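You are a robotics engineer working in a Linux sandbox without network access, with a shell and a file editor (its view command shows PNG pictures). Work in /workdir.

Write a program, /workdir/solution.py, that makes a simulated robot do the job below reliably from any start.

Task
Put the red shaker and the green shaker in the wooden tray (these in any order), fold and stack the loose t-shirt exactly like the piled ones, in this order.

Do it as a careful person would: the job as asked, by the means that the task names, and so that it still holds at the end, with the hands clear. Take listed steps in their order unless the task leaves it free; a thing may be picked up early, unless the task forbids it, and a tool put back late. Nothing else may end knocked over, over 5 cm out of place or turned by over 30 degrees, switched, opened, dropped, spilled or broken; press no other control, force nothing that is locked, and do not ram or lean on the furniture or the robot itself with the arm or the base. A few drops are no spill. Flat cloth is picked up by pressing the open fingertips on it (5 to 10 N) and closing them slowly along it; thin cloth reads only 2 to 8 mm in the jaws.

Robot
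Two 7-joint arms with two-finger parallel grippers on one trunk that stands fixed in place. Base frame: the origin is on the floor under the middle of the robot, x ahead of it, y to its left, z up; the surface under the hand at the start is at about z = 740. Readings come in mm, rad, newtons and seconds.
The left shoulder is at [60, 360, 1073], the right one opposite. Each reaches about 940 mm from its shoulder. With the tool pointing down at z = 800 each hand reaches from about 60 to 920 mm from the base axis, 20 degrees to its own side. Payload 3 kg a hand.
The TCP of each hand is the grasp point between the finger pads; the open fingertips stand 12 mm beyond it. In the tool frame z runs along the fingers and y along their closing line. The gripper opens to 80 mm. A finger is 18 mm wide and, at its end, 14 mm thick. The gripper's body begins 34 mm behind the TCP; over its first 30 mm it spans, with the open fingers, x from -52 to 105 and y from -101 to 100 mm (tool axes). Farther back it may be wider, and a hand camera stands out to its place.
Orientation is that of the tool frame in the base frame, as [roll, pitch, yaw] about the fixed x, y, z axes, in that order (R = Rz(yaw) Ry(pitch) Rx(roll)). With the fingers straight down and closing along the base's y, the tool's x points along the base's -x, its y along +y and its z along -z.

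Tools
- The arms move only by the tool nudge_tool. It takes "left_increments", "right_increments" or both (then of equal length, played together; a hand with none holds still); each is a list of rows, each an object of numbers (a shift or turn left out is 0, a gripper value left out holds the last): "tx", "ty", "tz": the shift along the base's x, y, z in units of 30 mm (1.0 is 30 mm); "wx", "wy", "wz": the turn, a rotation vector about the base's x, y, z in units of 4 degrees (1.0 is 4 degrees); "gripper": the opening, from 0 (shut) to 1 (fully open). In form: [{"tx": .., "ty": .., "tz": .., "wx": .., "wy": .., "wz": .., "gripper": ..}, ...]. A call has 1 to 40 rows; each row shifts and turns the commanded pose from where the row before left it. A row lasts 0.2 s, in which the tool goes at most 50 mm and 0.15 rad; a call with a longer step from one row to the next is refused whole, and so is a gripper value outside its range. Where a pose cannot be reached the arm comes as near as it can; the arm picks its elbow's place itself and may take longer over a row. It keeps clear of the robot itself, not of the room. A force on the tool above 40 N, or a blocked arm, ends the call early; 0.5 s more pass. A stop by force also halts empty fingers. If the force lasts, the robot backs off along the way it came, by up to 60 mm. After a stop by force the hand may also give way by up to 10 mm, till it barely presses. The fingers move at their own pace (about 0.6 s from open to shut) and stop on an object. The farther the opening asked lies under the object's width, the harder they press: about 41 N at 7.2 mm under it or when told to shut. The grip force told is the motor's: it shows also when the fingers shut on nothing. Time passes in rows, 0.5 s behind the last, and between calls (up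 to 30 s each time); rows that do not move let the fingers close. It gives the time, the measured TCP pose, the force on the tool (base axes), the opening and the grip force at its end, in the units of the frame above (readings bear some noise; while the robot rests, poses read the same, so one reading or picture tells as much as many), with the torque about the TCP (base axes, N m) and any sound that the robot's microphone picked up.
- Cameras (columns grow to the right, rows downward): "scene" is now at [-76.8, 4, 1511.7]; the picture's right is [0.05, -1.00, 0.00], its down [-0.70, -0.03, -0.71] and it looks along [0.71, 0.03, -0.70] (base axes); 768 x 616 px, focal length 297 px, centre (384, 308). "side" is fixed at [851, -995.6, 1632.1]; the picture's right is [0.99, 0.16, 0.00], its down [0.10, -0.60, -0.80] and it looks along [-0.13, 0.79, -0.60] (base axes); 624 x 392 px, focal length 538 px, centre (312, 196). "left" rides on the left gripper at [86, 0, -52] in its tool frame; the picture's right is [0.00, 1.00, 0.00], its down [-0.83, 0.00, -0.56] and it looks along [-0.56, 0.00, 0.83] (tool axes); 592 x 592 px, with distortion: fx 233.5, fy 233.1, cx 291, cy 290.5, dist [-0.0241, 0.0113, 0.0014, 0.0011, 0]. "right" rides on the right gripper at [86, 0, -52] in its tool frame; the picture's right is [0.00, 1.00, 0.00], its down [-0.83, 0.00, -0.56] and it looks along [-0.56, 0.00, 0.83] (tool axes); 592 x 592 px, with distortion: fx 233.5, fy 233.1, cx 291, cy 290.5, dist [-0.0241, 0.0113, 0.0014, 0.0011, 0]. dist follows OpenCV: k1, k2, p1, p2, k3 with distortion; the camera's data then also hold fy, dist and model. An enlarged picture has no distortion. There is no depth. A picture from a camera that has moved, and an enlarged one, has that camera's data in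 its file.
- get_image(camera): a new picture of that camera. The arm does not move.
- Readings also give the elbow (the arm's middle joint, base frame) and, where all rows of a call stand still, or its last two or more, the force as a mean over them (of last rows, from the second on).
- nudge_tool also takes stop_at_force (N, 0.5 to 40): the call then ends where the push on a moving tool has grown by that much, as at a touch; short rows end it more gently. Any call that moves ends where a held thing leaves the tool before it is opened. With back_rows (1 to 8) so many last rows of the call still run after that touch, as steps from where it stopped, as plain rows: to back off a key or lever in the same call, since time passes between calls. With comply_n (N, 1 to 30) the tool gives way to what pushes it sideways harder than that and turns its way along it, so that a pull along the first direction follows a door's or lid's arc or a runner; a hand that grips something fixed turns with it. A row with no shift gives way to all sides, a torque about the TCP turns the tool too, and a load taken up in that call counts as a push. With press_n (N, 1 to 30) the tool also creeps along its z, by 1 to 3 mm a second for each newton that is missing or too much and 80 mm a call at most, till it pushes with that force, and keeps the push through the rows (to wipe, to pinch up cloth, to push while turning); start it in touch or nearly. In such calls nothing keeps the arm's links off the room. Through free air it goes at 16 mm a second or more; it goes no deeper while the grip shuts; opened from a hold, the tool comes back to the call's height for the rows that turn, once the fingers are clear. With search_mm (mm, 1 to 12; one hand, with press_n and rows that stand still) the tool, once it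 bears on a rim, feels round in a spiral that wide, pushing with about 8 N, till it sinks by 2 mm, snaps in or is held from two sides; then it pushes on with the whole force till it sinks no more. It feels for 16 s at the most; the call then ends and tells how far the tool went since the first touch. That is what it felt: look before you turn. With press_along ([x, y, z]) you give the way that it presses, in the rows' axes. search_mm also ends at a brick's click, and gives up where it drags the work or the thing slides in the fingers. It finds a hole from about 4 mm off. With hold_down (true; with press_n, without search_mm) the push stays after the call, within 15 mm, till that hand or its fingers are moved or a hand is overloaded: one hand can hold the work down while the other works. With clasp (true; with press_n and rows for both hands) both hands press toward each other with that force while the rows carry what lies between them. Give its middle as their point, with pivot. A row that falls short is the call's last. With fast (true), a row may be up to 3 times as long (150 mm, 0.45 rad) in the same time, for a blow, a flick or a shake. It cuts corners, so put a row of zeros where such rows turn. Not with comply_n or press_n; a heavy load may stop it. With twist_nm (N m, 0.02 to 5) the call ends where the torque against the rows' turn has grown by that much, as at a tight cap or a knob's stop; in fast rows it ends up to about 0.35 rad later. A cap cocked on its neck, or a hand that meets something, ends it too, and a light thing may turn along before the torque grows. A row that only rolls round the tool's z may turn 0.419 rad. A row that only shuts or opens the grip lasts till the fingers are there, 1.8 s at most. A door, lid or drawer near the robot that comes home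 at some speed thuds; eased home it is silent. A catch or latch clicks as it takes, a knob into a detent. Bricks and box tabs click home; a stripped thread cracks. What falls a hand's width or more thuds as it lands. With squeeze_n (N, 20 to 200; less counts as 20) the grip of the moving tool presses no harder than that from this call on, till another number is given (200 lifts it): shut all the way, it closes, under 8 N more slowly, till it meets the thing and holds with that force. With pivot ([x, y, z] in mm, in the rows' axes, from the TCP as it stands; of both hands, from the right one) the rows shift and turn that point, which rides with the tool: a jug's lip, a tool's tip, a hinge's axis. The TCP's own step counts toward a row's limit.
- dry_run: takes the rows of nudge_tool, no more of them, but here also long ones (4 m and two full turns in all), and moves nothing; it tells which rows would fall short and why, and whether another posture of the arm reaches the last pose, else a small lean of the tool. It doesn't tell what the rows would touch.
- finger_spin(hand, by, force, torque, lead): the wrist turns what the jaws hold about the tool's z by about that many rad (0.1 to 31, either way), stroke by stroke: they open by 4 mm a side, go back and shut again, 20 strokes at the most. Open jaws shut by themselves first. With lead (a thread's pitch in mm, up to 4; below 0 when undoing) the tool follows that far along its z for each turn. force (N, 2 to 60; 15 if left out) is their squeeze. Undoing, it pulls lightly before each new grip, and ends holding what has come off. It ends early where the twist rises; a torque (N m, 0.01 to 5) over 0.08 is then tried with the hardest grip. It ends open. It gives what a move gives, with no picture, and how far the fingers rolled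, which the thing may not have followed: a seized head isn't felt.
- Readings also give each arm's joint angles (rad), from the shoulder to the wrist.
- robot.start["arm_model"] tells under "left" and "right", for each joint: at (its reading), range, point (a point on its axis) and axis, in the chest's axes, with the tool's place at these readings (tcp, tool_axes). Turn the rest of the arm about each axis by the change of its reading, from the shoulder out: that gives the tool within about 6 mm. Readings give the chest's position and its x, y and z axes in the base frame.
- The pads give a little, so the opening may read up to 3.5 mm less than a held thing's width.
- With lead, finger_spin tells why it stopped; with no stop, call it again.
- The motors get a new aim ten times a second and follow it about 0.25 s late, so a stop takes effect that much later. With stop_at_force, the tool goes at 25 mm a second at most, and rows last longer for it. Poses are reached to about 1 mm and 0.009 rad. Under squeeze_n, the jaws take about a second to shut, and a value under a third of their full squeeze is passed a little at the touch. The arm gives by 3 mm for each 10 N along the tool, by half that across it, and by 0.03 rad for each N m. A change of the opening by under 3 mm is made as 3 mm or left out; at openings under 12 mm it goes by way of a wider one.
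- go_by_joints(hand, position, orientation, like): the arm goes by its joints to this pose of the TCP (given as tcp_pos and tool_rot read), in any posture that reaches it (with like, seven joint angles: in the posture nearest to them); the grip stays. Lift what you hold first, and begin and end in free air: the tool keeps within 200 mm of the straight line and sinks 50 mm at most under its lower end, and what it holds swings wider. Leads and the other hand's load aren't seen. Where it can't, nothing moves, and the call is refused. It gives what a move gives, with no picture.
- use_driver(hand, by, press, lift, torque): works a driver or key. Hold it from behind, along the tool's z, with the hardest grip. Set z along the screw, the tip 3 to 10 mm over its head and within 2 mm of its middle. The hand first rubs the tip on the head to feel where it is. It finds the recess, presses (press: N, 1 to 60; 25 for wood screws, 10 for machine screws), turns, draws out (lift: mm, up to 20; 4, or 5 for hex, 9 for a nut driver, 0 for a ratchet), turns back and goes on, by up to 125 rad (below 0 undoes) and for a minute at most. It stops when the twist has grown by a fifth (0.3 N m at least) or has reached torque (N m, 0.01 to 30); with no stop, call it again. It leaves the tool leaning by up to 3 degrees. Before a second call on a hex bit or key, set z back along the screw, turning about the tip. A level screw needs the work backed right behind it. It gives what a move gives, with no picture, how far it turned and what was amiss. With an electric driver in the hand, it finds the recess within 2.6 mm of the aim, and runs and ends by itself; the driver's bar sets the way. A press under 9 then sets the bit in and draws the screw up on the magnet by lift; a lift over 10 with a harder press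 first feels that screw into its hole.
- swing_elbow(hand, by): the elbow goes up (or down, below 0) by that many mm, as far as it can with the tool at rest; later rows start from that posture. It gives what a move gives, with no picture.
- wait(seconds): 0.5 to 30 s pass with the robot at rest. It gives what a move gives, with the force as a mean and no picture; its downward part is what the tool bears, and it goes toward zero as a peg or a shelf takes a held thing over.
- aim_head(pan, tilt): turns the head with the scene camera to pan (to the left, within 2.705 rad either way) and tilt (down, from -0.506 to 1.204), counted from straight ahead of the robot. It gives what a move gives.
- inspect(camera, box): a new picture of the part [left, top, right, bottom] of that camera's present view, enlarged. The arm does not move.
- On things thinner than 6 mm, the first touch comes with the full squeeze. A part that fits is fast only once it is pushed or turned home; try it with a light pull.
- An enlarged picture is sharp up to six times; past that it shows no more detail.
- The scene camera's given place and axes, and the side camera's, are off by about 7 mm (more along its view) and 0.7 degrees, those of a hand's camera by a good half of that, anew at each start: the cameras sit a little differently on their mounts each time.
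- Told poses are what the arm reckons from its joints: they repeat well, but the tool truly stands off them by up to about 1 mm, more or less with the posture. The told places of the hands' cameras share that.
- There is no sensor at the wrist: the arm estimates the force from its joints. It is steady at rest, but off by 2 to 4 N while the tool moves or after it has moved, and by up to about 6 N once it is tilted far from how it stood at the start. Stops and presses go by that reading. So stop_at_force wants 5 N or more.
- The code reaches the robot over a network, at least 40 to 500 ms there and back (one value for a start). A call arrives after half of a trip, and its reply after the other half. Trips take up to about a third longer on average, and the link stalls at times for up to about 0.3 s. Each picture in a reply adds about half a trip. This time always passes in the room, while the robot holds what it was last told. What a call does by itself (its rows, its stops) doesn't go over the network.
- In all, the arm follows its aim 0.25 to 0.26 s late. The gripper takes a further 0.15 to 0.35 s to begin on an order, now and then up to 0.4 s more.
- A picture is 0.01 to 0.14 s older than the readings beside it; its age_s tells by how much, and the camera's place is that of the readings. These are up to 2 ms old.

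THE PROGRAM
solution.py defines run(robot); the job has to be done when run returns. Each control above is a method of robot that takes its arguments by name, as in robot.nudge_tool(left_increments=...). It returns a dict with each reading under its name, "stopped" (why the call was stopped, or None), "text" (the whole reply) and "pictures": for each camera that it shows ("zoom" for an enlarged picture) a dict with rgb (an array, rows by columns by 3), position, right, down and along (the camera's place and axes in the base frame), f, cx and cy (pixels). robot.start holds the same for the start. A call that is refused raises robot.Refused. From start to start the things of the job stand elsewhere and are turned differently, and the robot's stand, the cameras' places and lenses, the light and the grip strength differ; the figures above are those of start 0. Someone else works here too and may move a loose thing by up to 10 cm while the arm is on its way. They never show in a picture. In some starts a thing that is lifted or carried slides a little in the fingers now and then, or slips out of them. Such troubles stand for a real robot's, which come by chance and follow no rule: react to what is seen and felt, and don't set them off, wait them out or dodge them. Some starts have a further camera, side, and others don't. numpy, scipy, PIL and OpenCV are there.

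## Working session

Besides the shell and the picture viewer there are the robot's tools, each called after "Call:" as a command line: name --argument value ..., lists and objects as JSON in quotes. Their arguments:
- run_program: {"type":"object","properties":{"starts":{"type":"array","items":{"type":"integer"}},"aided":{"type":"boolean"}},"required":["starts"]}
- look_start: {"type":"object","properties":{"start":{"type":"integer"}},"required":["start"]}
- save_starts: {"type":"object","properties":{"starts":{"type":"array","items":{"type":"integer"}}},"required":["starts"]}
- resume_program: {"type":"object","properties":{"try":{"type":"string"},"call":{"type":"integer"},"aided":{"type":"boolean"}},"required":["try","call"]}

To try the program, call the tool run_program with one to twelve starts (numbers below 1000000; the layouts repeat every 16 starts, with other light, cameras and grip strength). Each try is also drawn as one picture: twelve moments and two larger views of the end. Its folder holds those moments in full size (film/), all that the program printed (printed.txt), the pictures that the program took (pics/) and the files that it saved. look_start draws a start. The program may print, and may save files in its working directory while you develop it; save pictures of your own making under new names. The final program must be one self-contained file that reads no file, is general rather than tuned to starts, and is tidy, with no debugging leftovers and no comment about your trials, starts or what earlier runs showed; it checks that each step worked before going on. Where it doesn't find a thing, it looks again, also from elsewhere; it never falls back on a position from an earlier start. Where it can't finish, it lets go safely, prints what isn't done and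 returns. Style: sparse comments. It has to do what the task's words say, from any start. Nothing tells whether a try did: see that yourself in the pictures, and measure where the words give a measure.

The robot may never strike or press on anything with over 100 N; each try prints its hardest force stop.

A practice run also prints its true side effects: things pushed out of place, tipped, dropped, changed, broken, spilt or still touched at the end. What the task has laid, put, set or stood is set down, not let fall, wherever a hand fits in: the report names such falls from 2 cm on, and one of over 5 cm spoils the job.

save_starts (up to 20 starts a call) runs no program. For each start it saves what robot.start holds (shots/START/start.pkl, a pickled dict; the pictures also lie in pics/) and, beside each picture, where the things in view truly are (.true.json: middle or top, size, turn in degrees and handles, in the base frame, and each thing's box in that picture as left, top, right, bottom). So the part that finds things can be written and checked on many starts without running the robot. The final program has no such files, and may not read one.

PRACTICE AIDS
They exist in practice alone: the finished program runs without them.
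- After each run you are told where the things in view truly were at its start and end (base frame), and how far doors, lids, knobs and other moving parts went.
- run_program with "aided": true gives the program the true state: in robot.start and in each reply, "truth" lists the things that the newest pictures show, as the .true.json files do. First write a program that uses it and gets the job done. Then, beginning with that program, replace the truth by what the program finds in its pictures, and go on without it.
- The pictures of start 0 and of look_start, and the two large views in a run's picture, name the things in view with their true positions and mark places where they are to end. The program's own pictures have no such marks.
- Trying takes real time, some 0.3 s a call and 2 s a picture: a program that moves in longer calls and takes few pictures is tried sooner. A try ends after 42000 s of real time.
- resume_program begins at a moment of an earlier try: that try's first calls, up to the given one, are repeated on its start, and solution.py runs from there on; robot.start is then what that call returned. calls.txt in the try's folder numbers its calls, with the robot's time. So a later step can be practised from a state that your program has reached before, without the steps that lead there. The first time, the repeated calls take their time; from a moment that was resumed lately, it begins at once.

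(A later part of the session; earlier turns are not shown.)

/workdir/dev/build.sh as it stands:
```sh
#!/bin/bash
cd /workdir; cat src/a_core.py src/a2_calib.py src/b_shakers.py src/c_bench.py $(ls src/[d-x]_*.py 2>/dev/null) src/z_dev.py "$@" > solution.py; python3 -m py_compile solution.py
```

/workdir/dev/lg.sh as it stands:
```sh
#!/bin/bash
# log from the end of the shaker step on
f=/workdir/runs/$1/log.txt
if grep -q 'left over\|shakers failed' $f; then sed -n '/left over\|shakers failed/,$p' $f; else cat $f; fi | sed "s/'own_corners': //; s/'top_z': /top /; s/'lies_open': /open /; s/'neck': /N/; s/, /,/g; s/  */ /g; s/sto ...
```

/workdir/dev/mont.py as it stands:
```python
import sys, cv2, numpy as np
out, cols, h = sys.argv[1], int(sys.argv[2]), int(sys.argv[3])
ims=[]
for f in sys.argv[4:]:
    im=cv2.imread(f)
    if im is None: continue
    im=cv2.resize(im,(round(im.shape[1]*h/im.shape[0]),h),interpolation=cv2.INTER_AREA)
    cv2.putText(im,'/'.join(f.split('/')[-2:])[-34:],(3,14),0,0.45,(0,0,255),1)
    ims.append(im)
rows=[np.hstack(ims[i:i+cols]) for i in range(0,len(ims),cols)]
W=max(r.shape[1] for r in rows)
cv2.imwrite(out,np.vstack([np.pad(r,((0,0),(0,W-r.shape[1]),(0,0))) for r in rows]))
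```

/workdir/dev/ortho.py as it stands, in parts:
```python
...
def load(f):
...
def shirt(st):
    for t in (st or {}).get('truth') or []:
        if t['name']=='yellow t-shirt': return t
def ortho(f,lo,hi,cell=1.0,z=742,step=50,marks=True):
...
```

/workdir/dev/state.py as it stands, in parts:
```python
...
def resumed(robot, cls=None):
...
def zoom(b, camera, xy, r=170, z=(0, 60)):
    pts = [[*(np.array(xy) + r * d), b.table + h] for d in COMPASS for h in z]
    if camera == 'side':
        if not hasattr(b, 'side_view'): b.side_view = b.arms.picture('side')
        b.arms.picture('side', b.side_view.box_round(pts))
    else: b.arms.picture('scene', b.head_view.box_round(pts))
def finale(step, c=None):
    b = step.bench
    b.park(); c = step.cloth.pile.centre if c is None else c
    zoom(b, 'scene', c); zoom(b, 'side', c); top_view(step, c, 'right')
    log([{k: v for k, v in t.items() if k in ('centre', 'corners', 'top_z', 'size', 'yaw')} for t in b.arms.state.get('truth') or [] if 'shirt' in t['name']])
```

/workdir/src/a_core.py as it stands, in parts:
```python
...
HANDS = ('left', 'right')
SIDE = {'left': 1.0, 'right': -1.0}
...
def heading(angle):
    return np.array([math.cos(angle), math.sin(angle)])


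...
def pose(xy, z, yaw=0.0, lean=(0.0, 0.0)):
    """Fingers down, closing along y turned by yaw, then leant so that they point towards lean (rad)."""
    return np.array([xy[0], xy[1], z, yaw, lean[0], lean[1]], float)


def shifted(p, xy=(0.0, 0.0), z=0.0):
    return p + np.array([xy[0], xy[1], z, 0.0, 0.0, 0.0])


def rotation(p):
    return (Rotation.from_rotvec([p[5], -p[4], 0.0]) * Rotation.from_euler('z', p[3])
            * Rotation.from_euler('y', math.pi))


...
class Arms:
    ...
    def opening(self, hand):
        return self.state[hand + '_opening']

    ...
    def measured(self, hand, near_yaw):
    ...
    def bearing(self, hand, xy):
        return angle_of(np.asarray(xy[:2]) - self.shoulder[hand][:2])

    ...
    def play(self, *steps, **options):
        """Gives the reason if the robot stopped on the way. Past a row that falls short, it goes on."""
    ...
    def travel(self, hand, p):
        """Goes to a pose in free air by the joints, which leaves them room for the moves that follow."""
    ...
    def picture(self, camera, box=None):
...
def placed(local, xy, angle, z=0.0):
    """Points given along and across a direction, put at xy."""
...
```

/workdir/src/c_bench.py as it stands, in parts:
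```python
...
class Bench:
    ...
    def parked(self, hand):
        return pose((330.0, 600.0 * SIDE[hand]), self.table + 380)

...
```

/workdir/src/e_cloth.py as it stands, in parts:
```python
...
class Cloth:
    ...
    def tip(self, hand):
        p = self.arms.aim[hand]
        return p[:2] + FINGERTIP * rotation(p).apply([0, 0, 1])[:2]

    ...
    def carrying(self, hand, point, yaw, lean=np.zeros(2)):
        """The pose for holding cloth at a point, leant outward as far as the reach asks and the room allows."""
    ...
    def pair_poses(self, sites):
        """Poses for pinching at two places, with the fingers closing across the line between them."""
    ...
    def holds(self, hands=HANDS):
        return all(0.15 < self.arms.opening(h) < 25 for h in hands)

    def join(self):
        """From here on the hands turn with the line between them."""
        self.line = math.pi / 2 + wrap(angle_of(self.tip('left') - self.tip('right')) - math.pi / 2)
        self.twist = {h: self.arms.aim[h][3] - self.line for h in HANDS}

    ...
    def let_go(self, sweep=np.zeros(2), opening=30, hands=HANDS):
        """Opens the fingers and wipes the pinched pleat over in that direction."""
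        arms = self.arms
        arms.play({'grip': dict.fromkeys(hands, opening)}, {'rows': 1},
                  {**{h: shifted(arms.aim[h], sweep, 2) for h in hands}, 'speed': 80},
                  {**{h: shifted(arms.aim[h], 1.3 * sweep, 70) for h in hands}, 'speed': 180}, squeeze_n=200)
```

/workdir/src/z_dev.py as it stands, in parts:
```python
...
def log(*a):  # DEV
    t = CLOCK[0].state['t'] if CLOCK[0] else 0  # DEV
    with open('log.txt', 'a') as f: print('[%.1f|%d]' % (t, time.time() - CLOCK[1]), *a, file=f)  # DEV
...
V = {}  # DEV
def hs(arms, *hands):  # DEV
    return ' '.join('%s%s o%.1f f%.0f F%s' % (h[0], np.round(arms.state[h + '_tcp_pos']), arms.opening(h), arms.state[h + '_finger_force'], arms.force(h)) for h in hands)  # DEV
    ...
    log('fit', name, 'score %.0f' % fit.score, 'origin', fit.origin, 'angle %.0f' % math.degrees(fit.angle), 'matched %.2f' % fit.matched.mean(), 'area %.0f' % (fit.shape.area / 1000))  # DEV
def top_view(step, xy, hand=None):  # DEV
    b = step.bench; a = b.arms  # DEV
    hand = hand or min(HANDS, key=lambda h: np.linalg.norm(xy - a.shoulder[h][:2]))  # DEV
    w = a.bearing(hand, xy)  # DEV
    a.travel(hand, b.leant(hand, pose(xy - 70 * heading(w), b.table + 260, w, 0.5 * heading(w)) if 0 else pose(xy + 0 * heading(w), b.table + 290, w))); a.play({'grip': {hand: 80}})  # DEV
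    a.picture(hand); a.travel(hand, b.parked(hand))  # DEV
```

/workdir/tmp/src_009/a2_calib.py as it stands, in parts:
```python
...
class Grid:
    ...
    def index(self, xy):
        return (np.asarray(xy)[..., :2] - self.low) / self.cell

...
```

View /workdir/tmp/m.png

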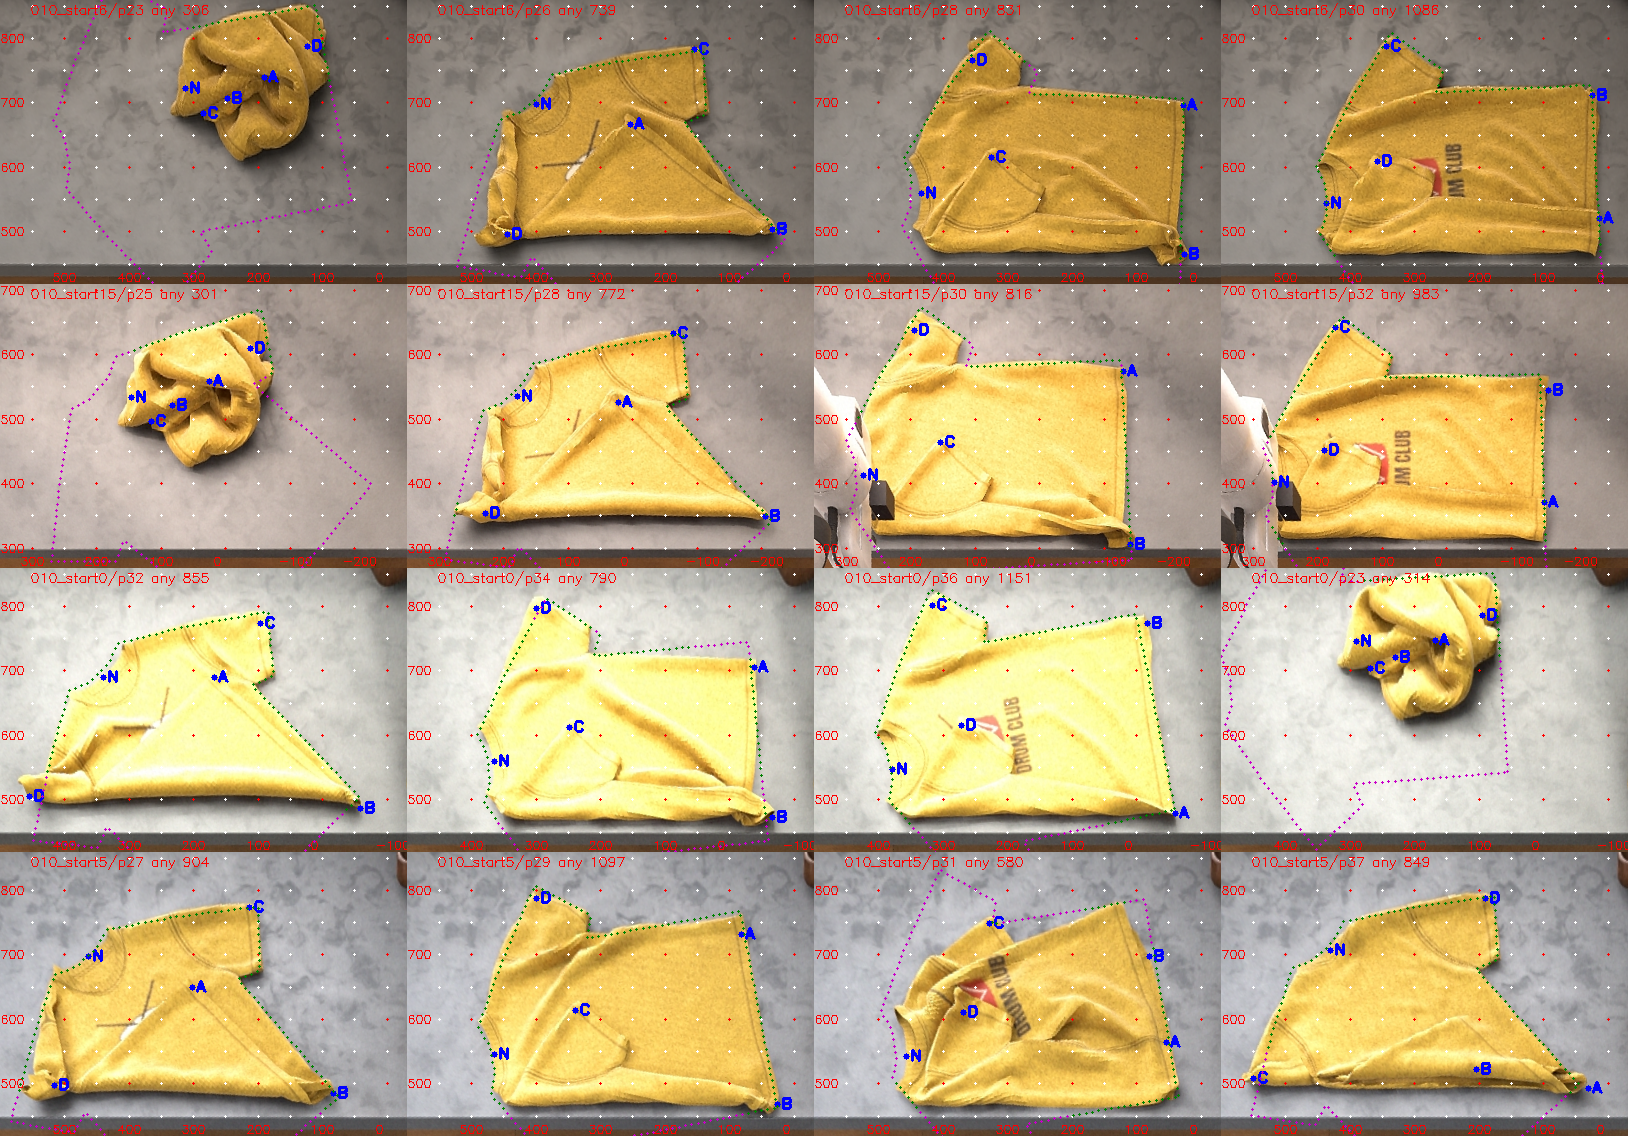

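```bash
cd /workdir; cat > dev/r2.py <<'EOF'
import traceback
def pinch2(cloth, poses, opening, thickness, press, rows):
    arms = cloth.arms
    above = lambda height: {h: shifted(p, z=height) for h, p in poses.items()}
    for h, p in poses.items():
        arms.travel(h, shifted(p, (0, 110 * SIDE[h]), 160))
    arms.play({**above(90), 'grip': opening}, above(thickness + 25), {**above(thickness + 1), 'speed': 60})
    log('down', hs(arms, *poses), [arms.measured(h, p[3]) - p for h, p in poses.items()])
    closing = [{'grip': {h: max(13.0, opening[h] * (1 - k / rows)) if k < rows else 0 for h in poses}} for k in range(1, rows + 1)]
    arms.play({**{h: arms.aim[h] for h in poses}, 'rows': 4}, *closing, {'rows': 1}, press_n=press, **V.get('kw', {}))
    log('shut', hs(arms, *poses), 'dz', [round(arms.aim[h][2] - p[2], 1) for h, p in poses.items()])
    return cloth.holds(poses)
def tilted(cloth, middle, line, span, height, tilt, **more):
    step = {}
    for h in HANDS:
        point = [*(middle + SIDE[h] * span / 2 * heading(line)), height]
        step[h] = cloth.carrying(h, point, line + cloth.twist[h], -SIDE[h] * 0.33 * heading(line) + tilt)
    return {**step, **more}
def run(robot):
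    step = resumed(robot)
    cloth, arms, b, pile = step.cloth, step.arms, step.bench, step.cloth.pile
    end = np.array([585., 50.])
    try:
        V.update(kw={})
        origin, angle = np.array([584.56, 15.6]), math.radians(89)
        start, edges, inset = 208, (96, -93), 15
        sites = {'right': placed((start, edges[0] - inset), origin, angle), 'left': placed((start, edges[1] + inset), origin, angle)}
        poses = cloth.pair_poses(sites); log(poses)
        pinch2(cloth, poses, {'left': 54, 'right': 54}, 7, 9, 8)
        cloth.join()
        tips = {h: cloth.tip(h) for h in HANDS}
        middle, span = (tips['left'] + tips['right']) / 2, math.dist(*tips.values()) + 6
        way, line, zero = heading(angle), cloth.line, np.zeros(2)
        arms.play(tilted(cloth, middle, line, span, 40, zero, speed=100), tilted(cloth, middle, line, span, 235, zero, speed=150), {'rows': 1})
        log('lifted', hs(arms, *HANDS)); zoom(b, 'side', middle, 150, (0, 300))
        begin = end + (200 + 50) * way
        arms.play(tilted(cloth, begin, line, span, 215, zero, speed=150), {'rows': 2})
        log('over', hs(arms, *HANDS)); zoom(b, 'side', begin, 150, (0, 300))
        arms.play(tilted(cloth, end, line, span, 22, 0.35 * way, speed=130))
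        log('laid', hs(arms, *HANDS)); zoom(b, 'side', end + 100 * way, 150, (0, 100))
        cloth.let_go(-24 * way, 34)
    except Exception as e:
        log(traceback.format_exc()); print(repr(e))
    finale(step, end + [0, 90])
EOF
dev/build.sh dev/state.py dev/r2.py; cat dev/mockr.py; python3 dev/mockr.py 6 2>&1 | tail -20 | cut -c1-250
```

```text
import sys; sys.path.insert(0,'/workdir/dev'); sys.argv=sys.argv[:2]
import mock, solution as S, numpy as np
k=int(sys.argv[1]); open('log.txt','w').close()
r=mock.Robot(k)
for h in S.HANDS: r.st[h+'_tcp_pos']=[330,600*S.SIDE[h],1120]
r.start={**r.st,'pictures':r.start['pictures']}
old=S.ShirtStep.__init__
def init(s,*a): old(s,*a); r.arms=s.arms; r.step=s
S.ShirtStep.__init__=init
S.run(r)
print('\n'.join(l[:230] for l in open('log.txt').read().split('\n') if ' None' not in l))
[0.3|0] pile [ 594.17 -158.1 ] 0.07684843325713363 [98.52 89.05] 35.0 room -62.80408364047902 589.548903359482 size 183.1 221.04
[0.3|0] {'left': array([670.29, 222.14, 753.43,  -3.16,  -0.35,   0.01]), 'right': array([503.09, 225.05, 753.93,  -0.02,   0.35,  -0.01])}
[3.3|0] travel left [670.29 332.14 913.43  -3.16  -0.35   0.01] [ 0.05  0.2   0.    1.87  0.    1.1  -3.11]  [ 0.  0.  0.  0. -0. -0.]
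[6.3|0] travel right [503.09 115.05 913.93  -0.02   0.35  -0.01] [0.82 0.32 0.   1.69 0.   1.1  0.84]  [0. 0. 0. 0. 0. 0.]
[8.4|0] down l[670. 222. 761.] o54.0 f0 F[0. 0. 0.] r[503. 225. 762.] o54.0 f0 F[0. 0. 0.] [array([ 0.,  0.,  8.,  0., -0., -0.]), array([0., 0., 8., 0., 0., 0.])]
[11.7|0] shut l[670. 222. 761.] o3.0 f0 F[0. 0. 0.] r[503. 225. 762.] o3.0 f0 F[0. 0. 0.] dz [np.float64(8.0), np.float64(8.0)]
[14.4|0] lifted l[673. 222. 988.] o3.0 f0 F[0. 0. 0.] r[500. 225. 989.] o3.0 f0 F[0. 0. 0.]
[16.7|0] over l[676. 298. 968.] o3.0 f0 F[0. 0. 0.] r[503. 301. 969.] o3.0 f0 F[0. 0. 0.]
[20.3|0] laid l[671.  44. 776.] o3.0 f0 F[0. 0. 0.] r[499.  47. 776.] o3.0 f0 F[0. 0. 0.]
[31.6|0] travel right [ 585.    140.   1030.      0.76    0.      0.  ] [ 0.76  0.56  0.    1.34  0.    1.1  -0.  ]  [ 0.  0.  0. -0.  0.  0.]
[35.8|0] travel right [ 330. -600. 1120.    0.    0.    0.] [-0.73 -0.6   0.    2.5   0.    1.1  -0.73]  [0. 0. 0. 0. 0. 0.]
[35.8|0] []
```

Call:
resume_program --try "010_start6" --call 113 --aided true

```text
start 6: the program ran to its end; ended at 293 s after 21 calls; force stops 0; side effects: none; picture: runs/012_start6/film.png
truly, at the start (base frame, mm): red shaker middle [771.0, 68.0, 760.0], turned 60.0 degrees; shaker tray top [897.0, -81.0, 745.0], turned -123.0 degrees; green shaker middle [571.0, 43.0, 760.0], turned 69.0 degrees; yellow t-shirt middle [722.0, 197.0, 766.0], its own corners (two of the hem, then the upper outer ends) [[740.0, 190.0, 741.0], [706.0, 248.0, 741.0], [684.0, 284.0, 745.0], [788.0, 123.0, 741.0]], the middle of its top edge [722.0, 312.0, 741.0], 24% lying open; folded yellow t-shirt middle [599.0, -158.0, 771.0], turned -85.0 degrees; folded yellow t-shirt middle [611.0, -151.0, 750.0], turned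 -88.0 degrees; pickup ring middle [625.0, -335.0, 744.0], turned -90.0 degrees; pickup ring middle [625.0, -420.0, 744.0], turned -90.0 degrees; gold pickup middle [760.0, -335.0, 752.0], turned -90.0 degrees
truly, at the end (base frame, mm): red shaker middle [873.0, -116.0, 764.0], turned 131.0 degrees; shaker tray top [896.0, -81.0, 745.0], turned -124.0 degrees; green shaker middle [902.0, -69.0, 764.0], turned -77.0 degrees; yellow t-shirt middle [584.0, 132.0, 754.0], its own corners (two of the hem, then the upper outer ends) [[528.0, 209.0, 759.0], [681.0, 210.0, 753.0], [551.0, 180.0, 762.0], [558.0, 197.0, 762.0]], the middle of its top edge [569.0, 243.0, 745.0], 30% lying open; tension nut middle [599.0, 698.0, 818.0], turned -90.0 degrees
```

```bash
cd /workdir; dev/lg.sh 012_start6 200 | grep -v travel; python3 dev/mont.py tmp/m.png 3 400 runs/012_start6/p0[3-9].jpg
```

```text
[248.1|2] p01 scene {top 763,[[551,23,742],[647,23,742],[533,347,751],[624,321,741]],open 0.53,N[581,439,742]}
[249.1|5] pile [ 594.17 -158.1 ] 0.07684843325713363 [98.52 89.05] 35.0 room -62.80408364047902 589.548903359482 size 183.1 221.04
[249.1|5] {'left': array([670.29,222.14,753.43, -3.16, -0.35, 0.01]),'right': array([503.09,225.05,753.93, -0.02, 0.35, -0.01])}
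[258.7|41] down l[670. 222. 762.] o54.0 f0 F[ 0. -0.4 1.2] r[503. 225. 762.] o53.8 f0 F[-0.1 0.4 1.2] [array([ 0.01, 0.06, 8.67, 0. ,-0. ,-0.01]),array([ 0.01,-0.05, 7.77,-0. , 0. ,-0. ])]
[268.0|274] shut l[668. 221. 757.] o4.8 f43 F[-0.2 -0.2 9.5] r[508. 226. 757.] o6.2 f11 F[ 0.7 -0.8 9.7] dz [np.float64(3.5),np.float64(3.2)]
[270.6|332] right told [504.84 226.66 988.9 -0.01 0.33 -0.01] off [-0.34 -2.06 -6.3 -0. -0. -0.01] []
[270.6|332] lifted l[670. 222. 984.] o4.6 f44 F[0.6 0. 1. ] r[504. 225. 983.] o6.2 f10 F[0.4 0.7 0.4]
[272.5|372] right told [506.28 302.88 968.9 -0.01 0.33 -0.01] off [-0.38 -1.68 -6.5 -0. -0. -0.01] []
[272.5|372] over l[671. 298. 964.] o4.6 f43 F[-0.6 0.1 -1.2] r[506. 301. 962.] o6.2 f11 F[1.3 0.9 0.4]
[276.1|456] laid l[667. 45. 771.] o4.6 f44 F[-0.3 0.5 0.1] r[502. 47. 771.] o4.6 f44 F[0.6 1.2 0.2]
[284.5|528] right told [ 330. -600. 1120. 0. 0. 0.] off [-0.4 -2. -7.2 0. 0. -0.01] []
[284.5|530] p06 scene {top 781,[[528,209,759],[681,210,753],[551,180,762],[558,197,762]],open 0.3,N[569,243,745]}
[290.0|547] p08 right {top 781,[[528,209,759],[681,210,753],[551,180,762],[558,197,762]],open 0.3,N[569,243,745]}
[293.3|556] [{'centre': [584.0,132.0,754.0],'corners': [[488.0,233.0,772.0],[500.0,35.0,758.0],[670.0,30.0,767.0],[678.0,227.0,746.0]],top 781.0}]
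```

View /workdir/tmp/m.png

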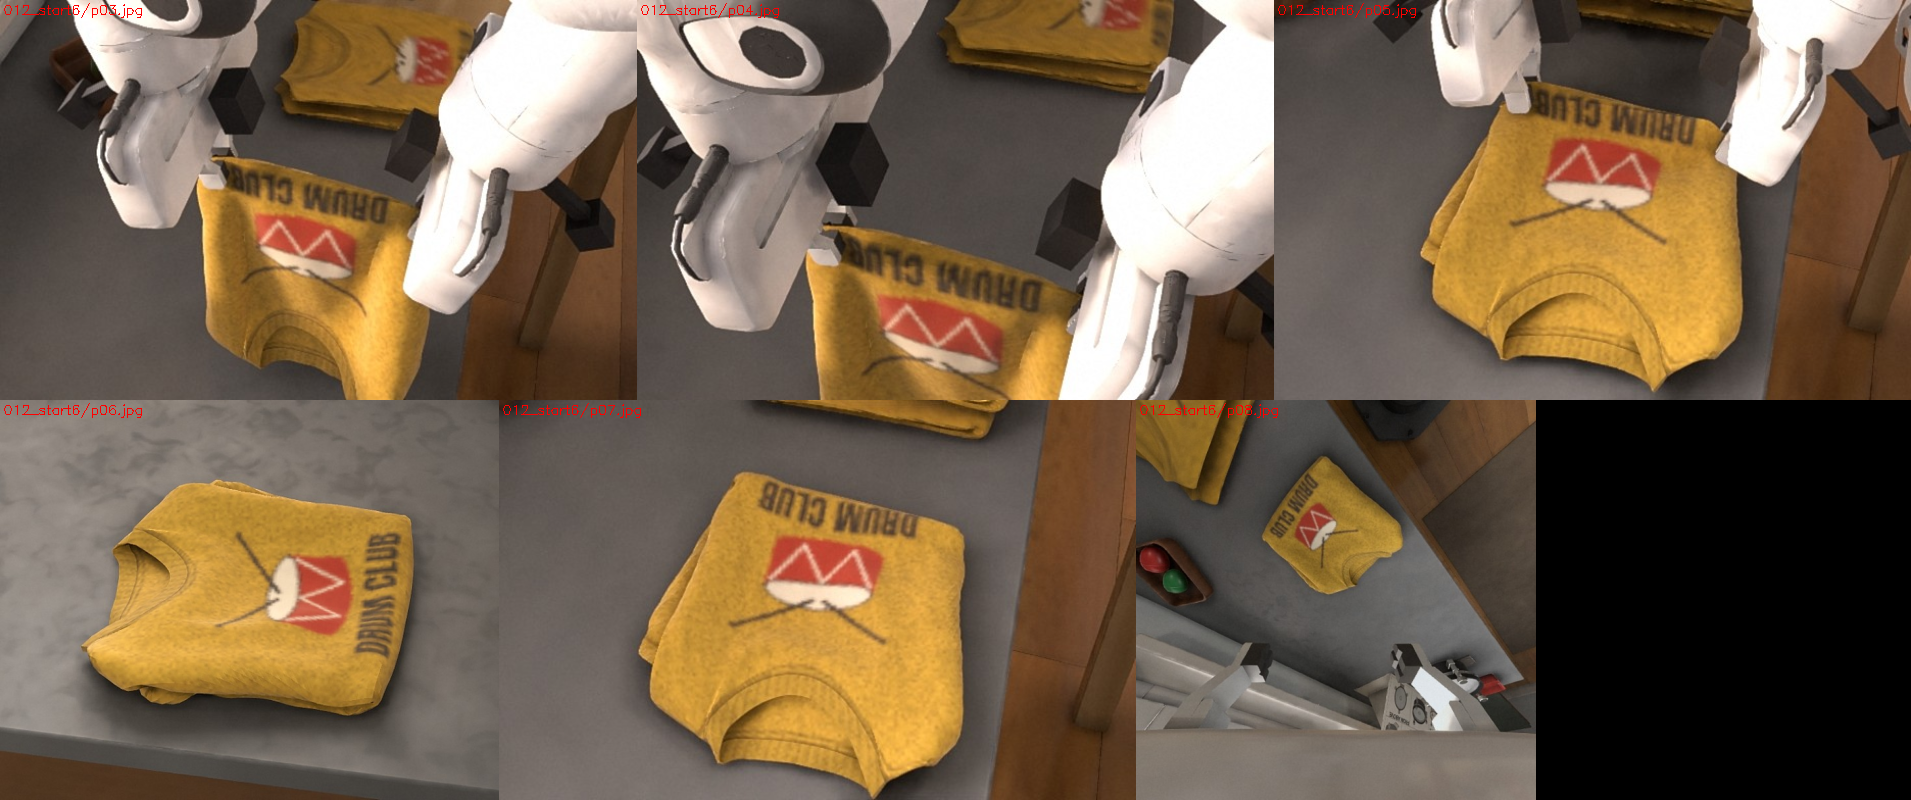

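```bash
cd /workdir; python3 - <<'EOF'
import sys; sys.path.insert(0,'dev')
from ortho import *
a,_=ortho('runs/012_start6/p08.pkl',[440,-290],[740,290],0.6,z=762,step=25)
b=cv2.imread('runs/012_start6/p06.jpg'); b=cv2.resize(b,(b.shape[1]*a.shape[0]//b.shape[0],a.shape[0]))
cv2.imwrite('tmp/m.png',np.hstack([a,b]))
import pickle
d=pickle.load(open('runs/012_start6/p08.pkl','rb'))[1]
for t in d['truth']:
    if 'shirt' in t['name']: print(t)
EOF
```

```text
{'name': 'yellow t-shirt', 'centre': [584.0, 132.0, 754.0], 'corners': [[488.0, 233.0, 772.0], [500.0, 35.0, 758.0], [670.0, 30.0, 767.0], [678.0, 227.0, 746.0]], 'top_z': 781.0, 'own_corners': [[528.0, 209.0, 759.0], [681.0, 210.0, 753.0], [551.0, 180.0, 762.0], [558.0, 197.0, 762.0]], 'lies_open': 0.3, 'neck': [569.0, 243.0, 745.0]}
{'name': 'folded yellow t-shirt', 'centre': [609.0, -155.0, 750.0], 'size': [189.0, 229.0, 21.0], 'yaw': -89.0, 'tilt': 0, 'foot_top_z': [738.0, 762.0]}
{'name': 'folded yellow t-shirt', 'centre': [588.0, -175.0, 771.0], 'size': [189.0, 229.0, 21.0], 'yaw': -93.0, 'tilt': 0, 'foot_top_z': [761.0, 782.0]}
```

View /workdir/tmp/m.png

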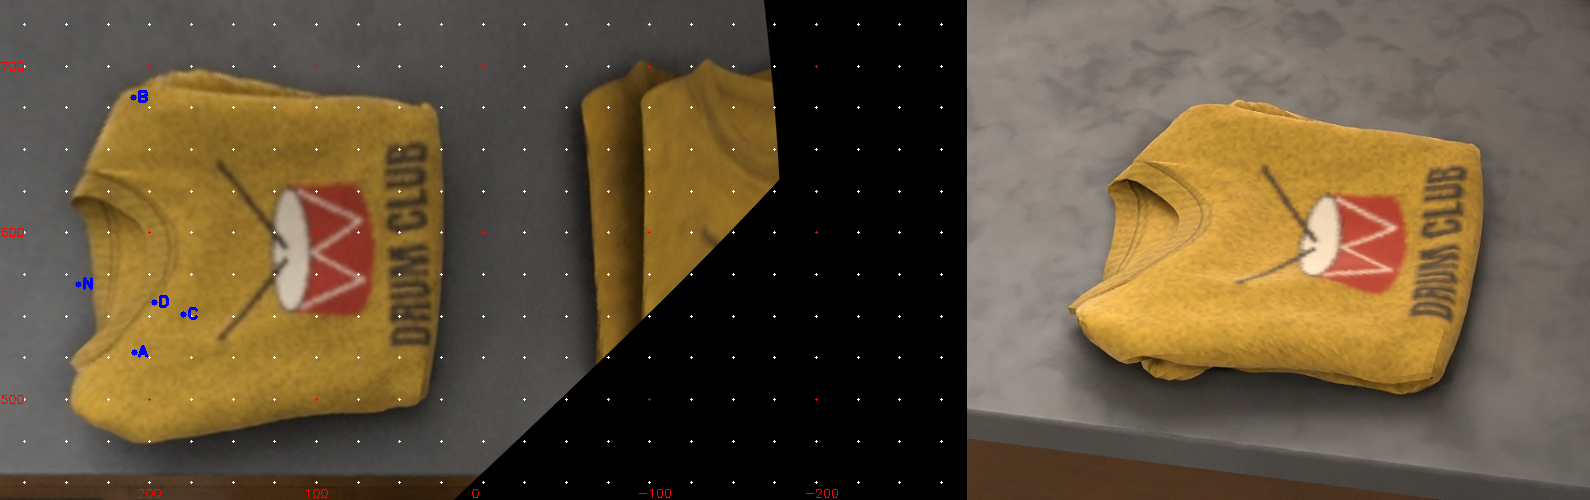

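```bash
cd /workdir; python3 - <<'EOF'
import re
s=open('src/z_dev.py').read()
i=s.index('def top_view')
s=s[:i]+'''def top_view(step, xy, hand=None):  # DEV
    b = step.bench; a = b.arms  # DEV
    hand = hand or min(HANDS, key=lambda h: np.linalg.norm(xy - a.shoulder[h][:2]))  # DEV
    w = a.bearing(hand, xy); p = pose(xy, b.table + 380, w - SIDE[hand] * 3.0, 0.45 * heading(w)); p[:3] -= rotation(p).apply([86, 0, -52])  # DEV
    a.travel(hand, p); a.play({'grip': {hand: 80}})  # DEV
    a.picture(hand); a.travel(hand, b.parked(hand))  # DEV
'''
open('src/z_dev.py','w').write(s)
s=open('dev/r2.py').read()
s=s.replace("208, (96, -93), 15","208, (96, -93), 27").replace("math.dist(*tips.values()) + 6","math.dist(*tips.values()) + 9")
s=s.replace("""tilted(cloth, middle, line, span, 40, zero, speed=100), tilted(cloth, middle, line, span, 235, zero, speed=150), {'rows': 1})
        log('lifted', hs(arms, *HANDS)); zoom(b, 'side', middle, 150, (0, 300))
        begin = end + (200 + 50) * way
        arms.play(tilted(cloth, begin, line, span, 215, zero, speed=150), {'rows': 2})""","""tilted(cloth, middle, line, span, 40, zero, speed=100), tilted(cloth, middle + 50 * way, line, span, 140, zero, speed=150), tilted(cloth, middle + 130 * way, line, span, 205, zero, speed=150), {'rows': 1})
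        begin = middle + 130 * way""")
s=s.replace("end = np.array([585., 50.])","end = np.array([585., 100.])")
open('dev/r2.py','w').write(s)
EOF
dev/build.sh dev/state.py dev/r2.py; python3 dev/mockr.py 6 2>&1 | tail -20 | cut -c1-200; python3 - <<'EOF'
import pickle,glob
for f in sorted(glob.glob('/workdir/runs/010_start6/p*.pkl'))[18:]:
    d=pickle.load(open(f,'rb'))[1]
    print(f[-7:],round(d['t']),[(t['centre'],t['yaw']) for t in d.get('truth') or [] if 'folded' in t['name']])
EOF
```

```text
[0.3|0] pile [ 594.17 -158.1 ] 0.07684843325713363 [98.52 89.05] 35.0 room -62.80408364047902 589.548903359482 size 183.1 221.04
[0.3|0] {'left': array([658.29, 222.34, 753.43,  -3.16,  -0.35,   0.01]), 'right': array([515.09, 224.84, 753.93,  -0.02,   0.35,  -0.01])}
[3.3|0] travel left [658.29 332.34 913.43  -3.16  -0.35   0.01] [ 0.05  0.16  0.    1.92  0.    1.1  -3.11]  [ 0.  0.  0.  0. -0. -0.]
[6.3|0] travel right [515.09 114.84 913.93  -0.02   0.35  -0.01] [0.81 0.35 0.   1.65 0.   1.1  0.82]  [0. 0. 0. 0. 0. 0.]
[8.4|0] down l[658. 222. 761.] o54.0 f0 F[0. 0. 0.] r[515. 225. 762.] o54.0 f0 F[0. 0. 0.] [array([ 0.,  0.,  8.,  0., -0., -0.]), array([0., 0., 8., 0., 0., 0.])]
[11.7|0] shut l[658. 222. 761.] o3.0 f0 F[0. 0. 0.] r[515. 225. 762.] o3.0 f0 F[0. 0. 0.] dz [np.float64(8.0), np.float64(8.0)]
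[14.6|0] over l[665. 352. 958.] o3.0 f0 F[0. 0. 0.] r[512. 353. 959.] o3.0 f0 F[0. 0. 0.]
[18.5|0] laid l[661.  95. 776.] o3.0 f0 F[0. 0. 0.] r[509.  97. 776.] o3.0 f0 F[0. 0. 0.]
[29.8|0] travel right [ 538.91  159.28 1036.14    3.81    0.31    0.33] [ 0.83  0.5   0.    1.43  0.    1.1  -2.98]  [ 0.  0.  0.  0.  0. -0.]
[34.0|0] travel right [ 330. -600. 1120.    0.    0.    0.] [-0.73 -0.6   0.    2.5   0.    1.1  -0.73]  [0. 0. 0. 0. 0. 0.]
[34.0|0] []

p19.pkl 90 [([599.0, -158.0, 771.0], -85.0), ([611.0, -151.0, 750.0], -88.0)]
p20.pkl 102 []
p21.pkl 102 []
p22.pkl 106 [([599.0, -158.0, 771.0], -85.0), ([611.0, -151.0, 750.0], -88.0)]
p23.pkl 110 []
p24.pkl 116 []
p25.pkl 132 []
p26.pkl 158 []
p27.pkl 175 [([599.0, -158.0, 771.0], -85.0), ([611.0, -151.0, 750.0], -88.0)]
p28.pkl 192 []
p29.pkl 209 [([599.0, -158.0, 771.0], -85.0), ([611.0, -151.0, 750.0], -88.0)]
p30.pkl 220 []
p31.pkl 235 [([599.0, -158.0, 771.0], -85.0), ([611.0, -151.0, 750.0], -88.0)]
p32.pkl 248 []
p33.pkl 251 []
p34.pkl 276 []
p35.pkl 276 []
p36.pkl 288 []
p37.pkl 293 [([599.0, -158.0, 771.0], -85.0), ([611.0, -151.0, 750.0], -88.0)]
p38.pkl 311 [([599.0, -158.0, 771.0], -85.0), ([611.0, -151.0, 750.0], -88.0)]
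p39.pkl 311 [([599.0, -158.0, 771.0], -85.0), ([611.0, -151.0, 750.0], -88.0)]
p40.pkl 322 []
p41.pkl 327 [([599.0, -158.0, 771.0], -85.0), ([611.0, -151.0, 750.0], -88.0)]
p42.pkl 330 []
p43.pkl 330 []
p44.pkl 330 []
```

Call:
resume_program --try "010_start6" --call 113 --aided true

```text
start 6: the program ran to its end; ended at 296 s after 19 calls; force stops 0; side effects: none; picture: runs/013_start6/film.png
truly, at the start (base frame, mm): red shaker middle [771.0, 68.0, 760.0], turned 60.0 degrees; shaker tray top [897.0, -81.0, 745.0], turned -123.0 degrees; green shaker middle [571.0, 43.0, 760.0], turned 69.0 degrees; yellow t-shirt middle [722.0, 197.0, 766.0], its own corners (two of the hem, then the upper outer ends) [[740.0, 190.0, 741.0], [706.0, 248.0, 741.0], [684.0, 284.0, 745.0], [788.0, 123.0, 741.0]], the middle of its top edge [722.0, 312.0, 741.0], 24% lying open; folded yellow t-shirt middle [599.0, -158.0, 771.0], turned -85.0 degrees; folded yellow t-shirt middle [611.0, -151.0, 750.0], turned -88.0 degrees; pickup ring middle [625.0, -335.0, 744.0], turned -90.0 degrees; pickup ring middle [625.0, -420.0, 744.0], turned -90.0 degrees; gold pickup middle [760.0, -335.0, 752.0], turned -90.0 degrees
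truly, at the end (base frame, mm): red shaker middle [873.0, -116.0, 764.0], turned 131.0 degrees; shaker tray top [896.0, -81.0, 745.0], turned -124.0 degrees; green shaker middle [902.0, -69.0, 764.0], turned -77.0 degrees; yellow t-shirt middle [583.0, 183.0, 753.0], its own corners (two of the hem, then the upper outer ends) [[553.0, 263.0, 762.0], [667.0, 258.0, 749.0], [557.0, 240.0, 757.0], [567.0, 253.0, 751.0]], the middle of its top edge [566.0, 289.0, 743.0], 30% lying open; tension nut middle [599.0, 698.0, 818.0], turned -90.0 degrees
```

```bash
cd /workdir; dev/lg.sh 013_start6 200 | grep -v travel; cat > dev/pk.py <<'EOF'
import sys; sys.path.insert(0,'/workdir/dev')
from ortho import *
import glob
# pk.py RUN_startS ... : top view (last hand picture) and the two last zooms
rows=[]
for run in sys.argv[1:]:
    run,_,z=run.partition(':')
    fs=sorted(glob.glob('/workdir/runs/%s/p*.pkl'%run),key=lambda f:int(f.split('/p')[-1][:-4]))[-6:]
    cams={f:pickle.load(open(f,'rb'))[2] for f in fs}
    top=[f for f in fs if cams[f] in('left','right')][-1]
    p,st=load(top); t=shirt(st)
    c=np.array(t['centre'][:2]) if t else p.origin[:2]
    a,px=ortho(top,c-150,c+150,0.75,z=float(z or (t['centre'][2]+3 if t else 795)),step=25)
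    if t:
        for q in t['corners']: cv2.drawMarker(a,px(q),(0,255,0),0,8)
        cv2.putText(a,'%s top %d'%(run,t['top_z']),(40,14),0,0.5,(0,0,255),1)
    ims=[a]
    for cam in ('scene','side'):
        g=[f for f in fs if cams[f]==cam]
        b=cv2.imread(g[-1][:-3]+'jpg') if g else a*0
        ims.append(cv2.resize(b,(b.shape[1]*400//b.shape[0],400)))
    rows.append(np.hstack(ims))
W=max(r.shape[1] for r in rows)
cv2.imwrite('/workdir/tmp/m.png',np.vstack([np.pad(r,((0,0),(0,W-r.shape[1]),(0,0))) for r in rows]))
EOF
python3 dev/pk.py 013_start6
```

```text
[248.1|3] p01 scene {top 763,[[551,23,742],[647,23,742],[533,347,751],[624,321,741]],open 0.53,N[581,439,742]}
[249.1|5] pile [ 594.17 -158.1 ] 0.07684843325713363 [98.52 89.05] 35.0 room -62.80408364047902 589.548903359482 size 183.1 221.04
[249.1|5] {'left': array([658.29,222.34,753.43, -3.16, -0.35, 0.01]),'right': array([515.09,224.84,753.93, -0.02, 0.35, -0.01])}
[258.7|43] down l[658. 222. 762.] o54.0 f0 F[0.1 0. 1.6] r[515. 225. 763.] o53.8 f0 F[0.3 0.4 0.6] [array([-0.19,-0.14, 8.47,-0. , 0. ,-0. ]),array([ 0.01, 0.06, 8.67,-0. , 0. , 0. ])]
[267.8|316] shut l[657. 221. 758.] o4.8 f44 F[0.6 0.1 8.9] r[519. 227. 758.] o6.7 f13 F[-0.1 1.3 9.5] dz [np.float64(4.9),np.float64(4.4)]
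[270.8|398] right told [516.25 355.62 959.01 -0.02 0.41 0.11] off [-0.45 -2.22 -6.11 -0. -0. -0.01] []
[270.8|398] over l[662. 352. 954.] o4.8 f44 F[-1.5 0.7 -0.1] r[516. 353. 953.] o6.5 f13 F[1.1 0. 0.1]
[274.6|511] right told [511.84 99.14 776.02 -0.02 0.34 0.34] off [-0.14 -1.34 -6.42 -0. -0. -0.01] []
[274.6|511] laid l[656. 94. 771.] o4.8 f44 F[-0.5 0.5 -0.2] r[512. 98. 770.] o6.5 f12 F[0.9 0.8 0.1]
[286.9|685] left told [ 330. 600. 1120. -0. 0. -0.] off [-2.7 2.5 -6.2 -0. 0. 0. ] []
[286.9|685] right told [ 330. -600. 1120. 0. 0. 0.] off [ 0.7 -2.8 -7. -0. -0.01 -0.01] []
[286.9|687] p05 scene {top 778,[[553,263,762],[667,258,749],[557,240,757],[567,253,751]],open 0.3,N[566,289,743]}
[292.1|702] p07 right {top 778,[[553,263,762],[667,258,749],[557,240,757],[567,253,751]],open 0.3,N[566,289,743]}
[295.8|712] [{'centre': [583.0,183.0,753.0],'corners': [[488.0,287.0,769.0],[502.0,84.0,756.0],[679.0,88.0,764.0],[679.0,269.0,754.0]],top 778.0}]
```

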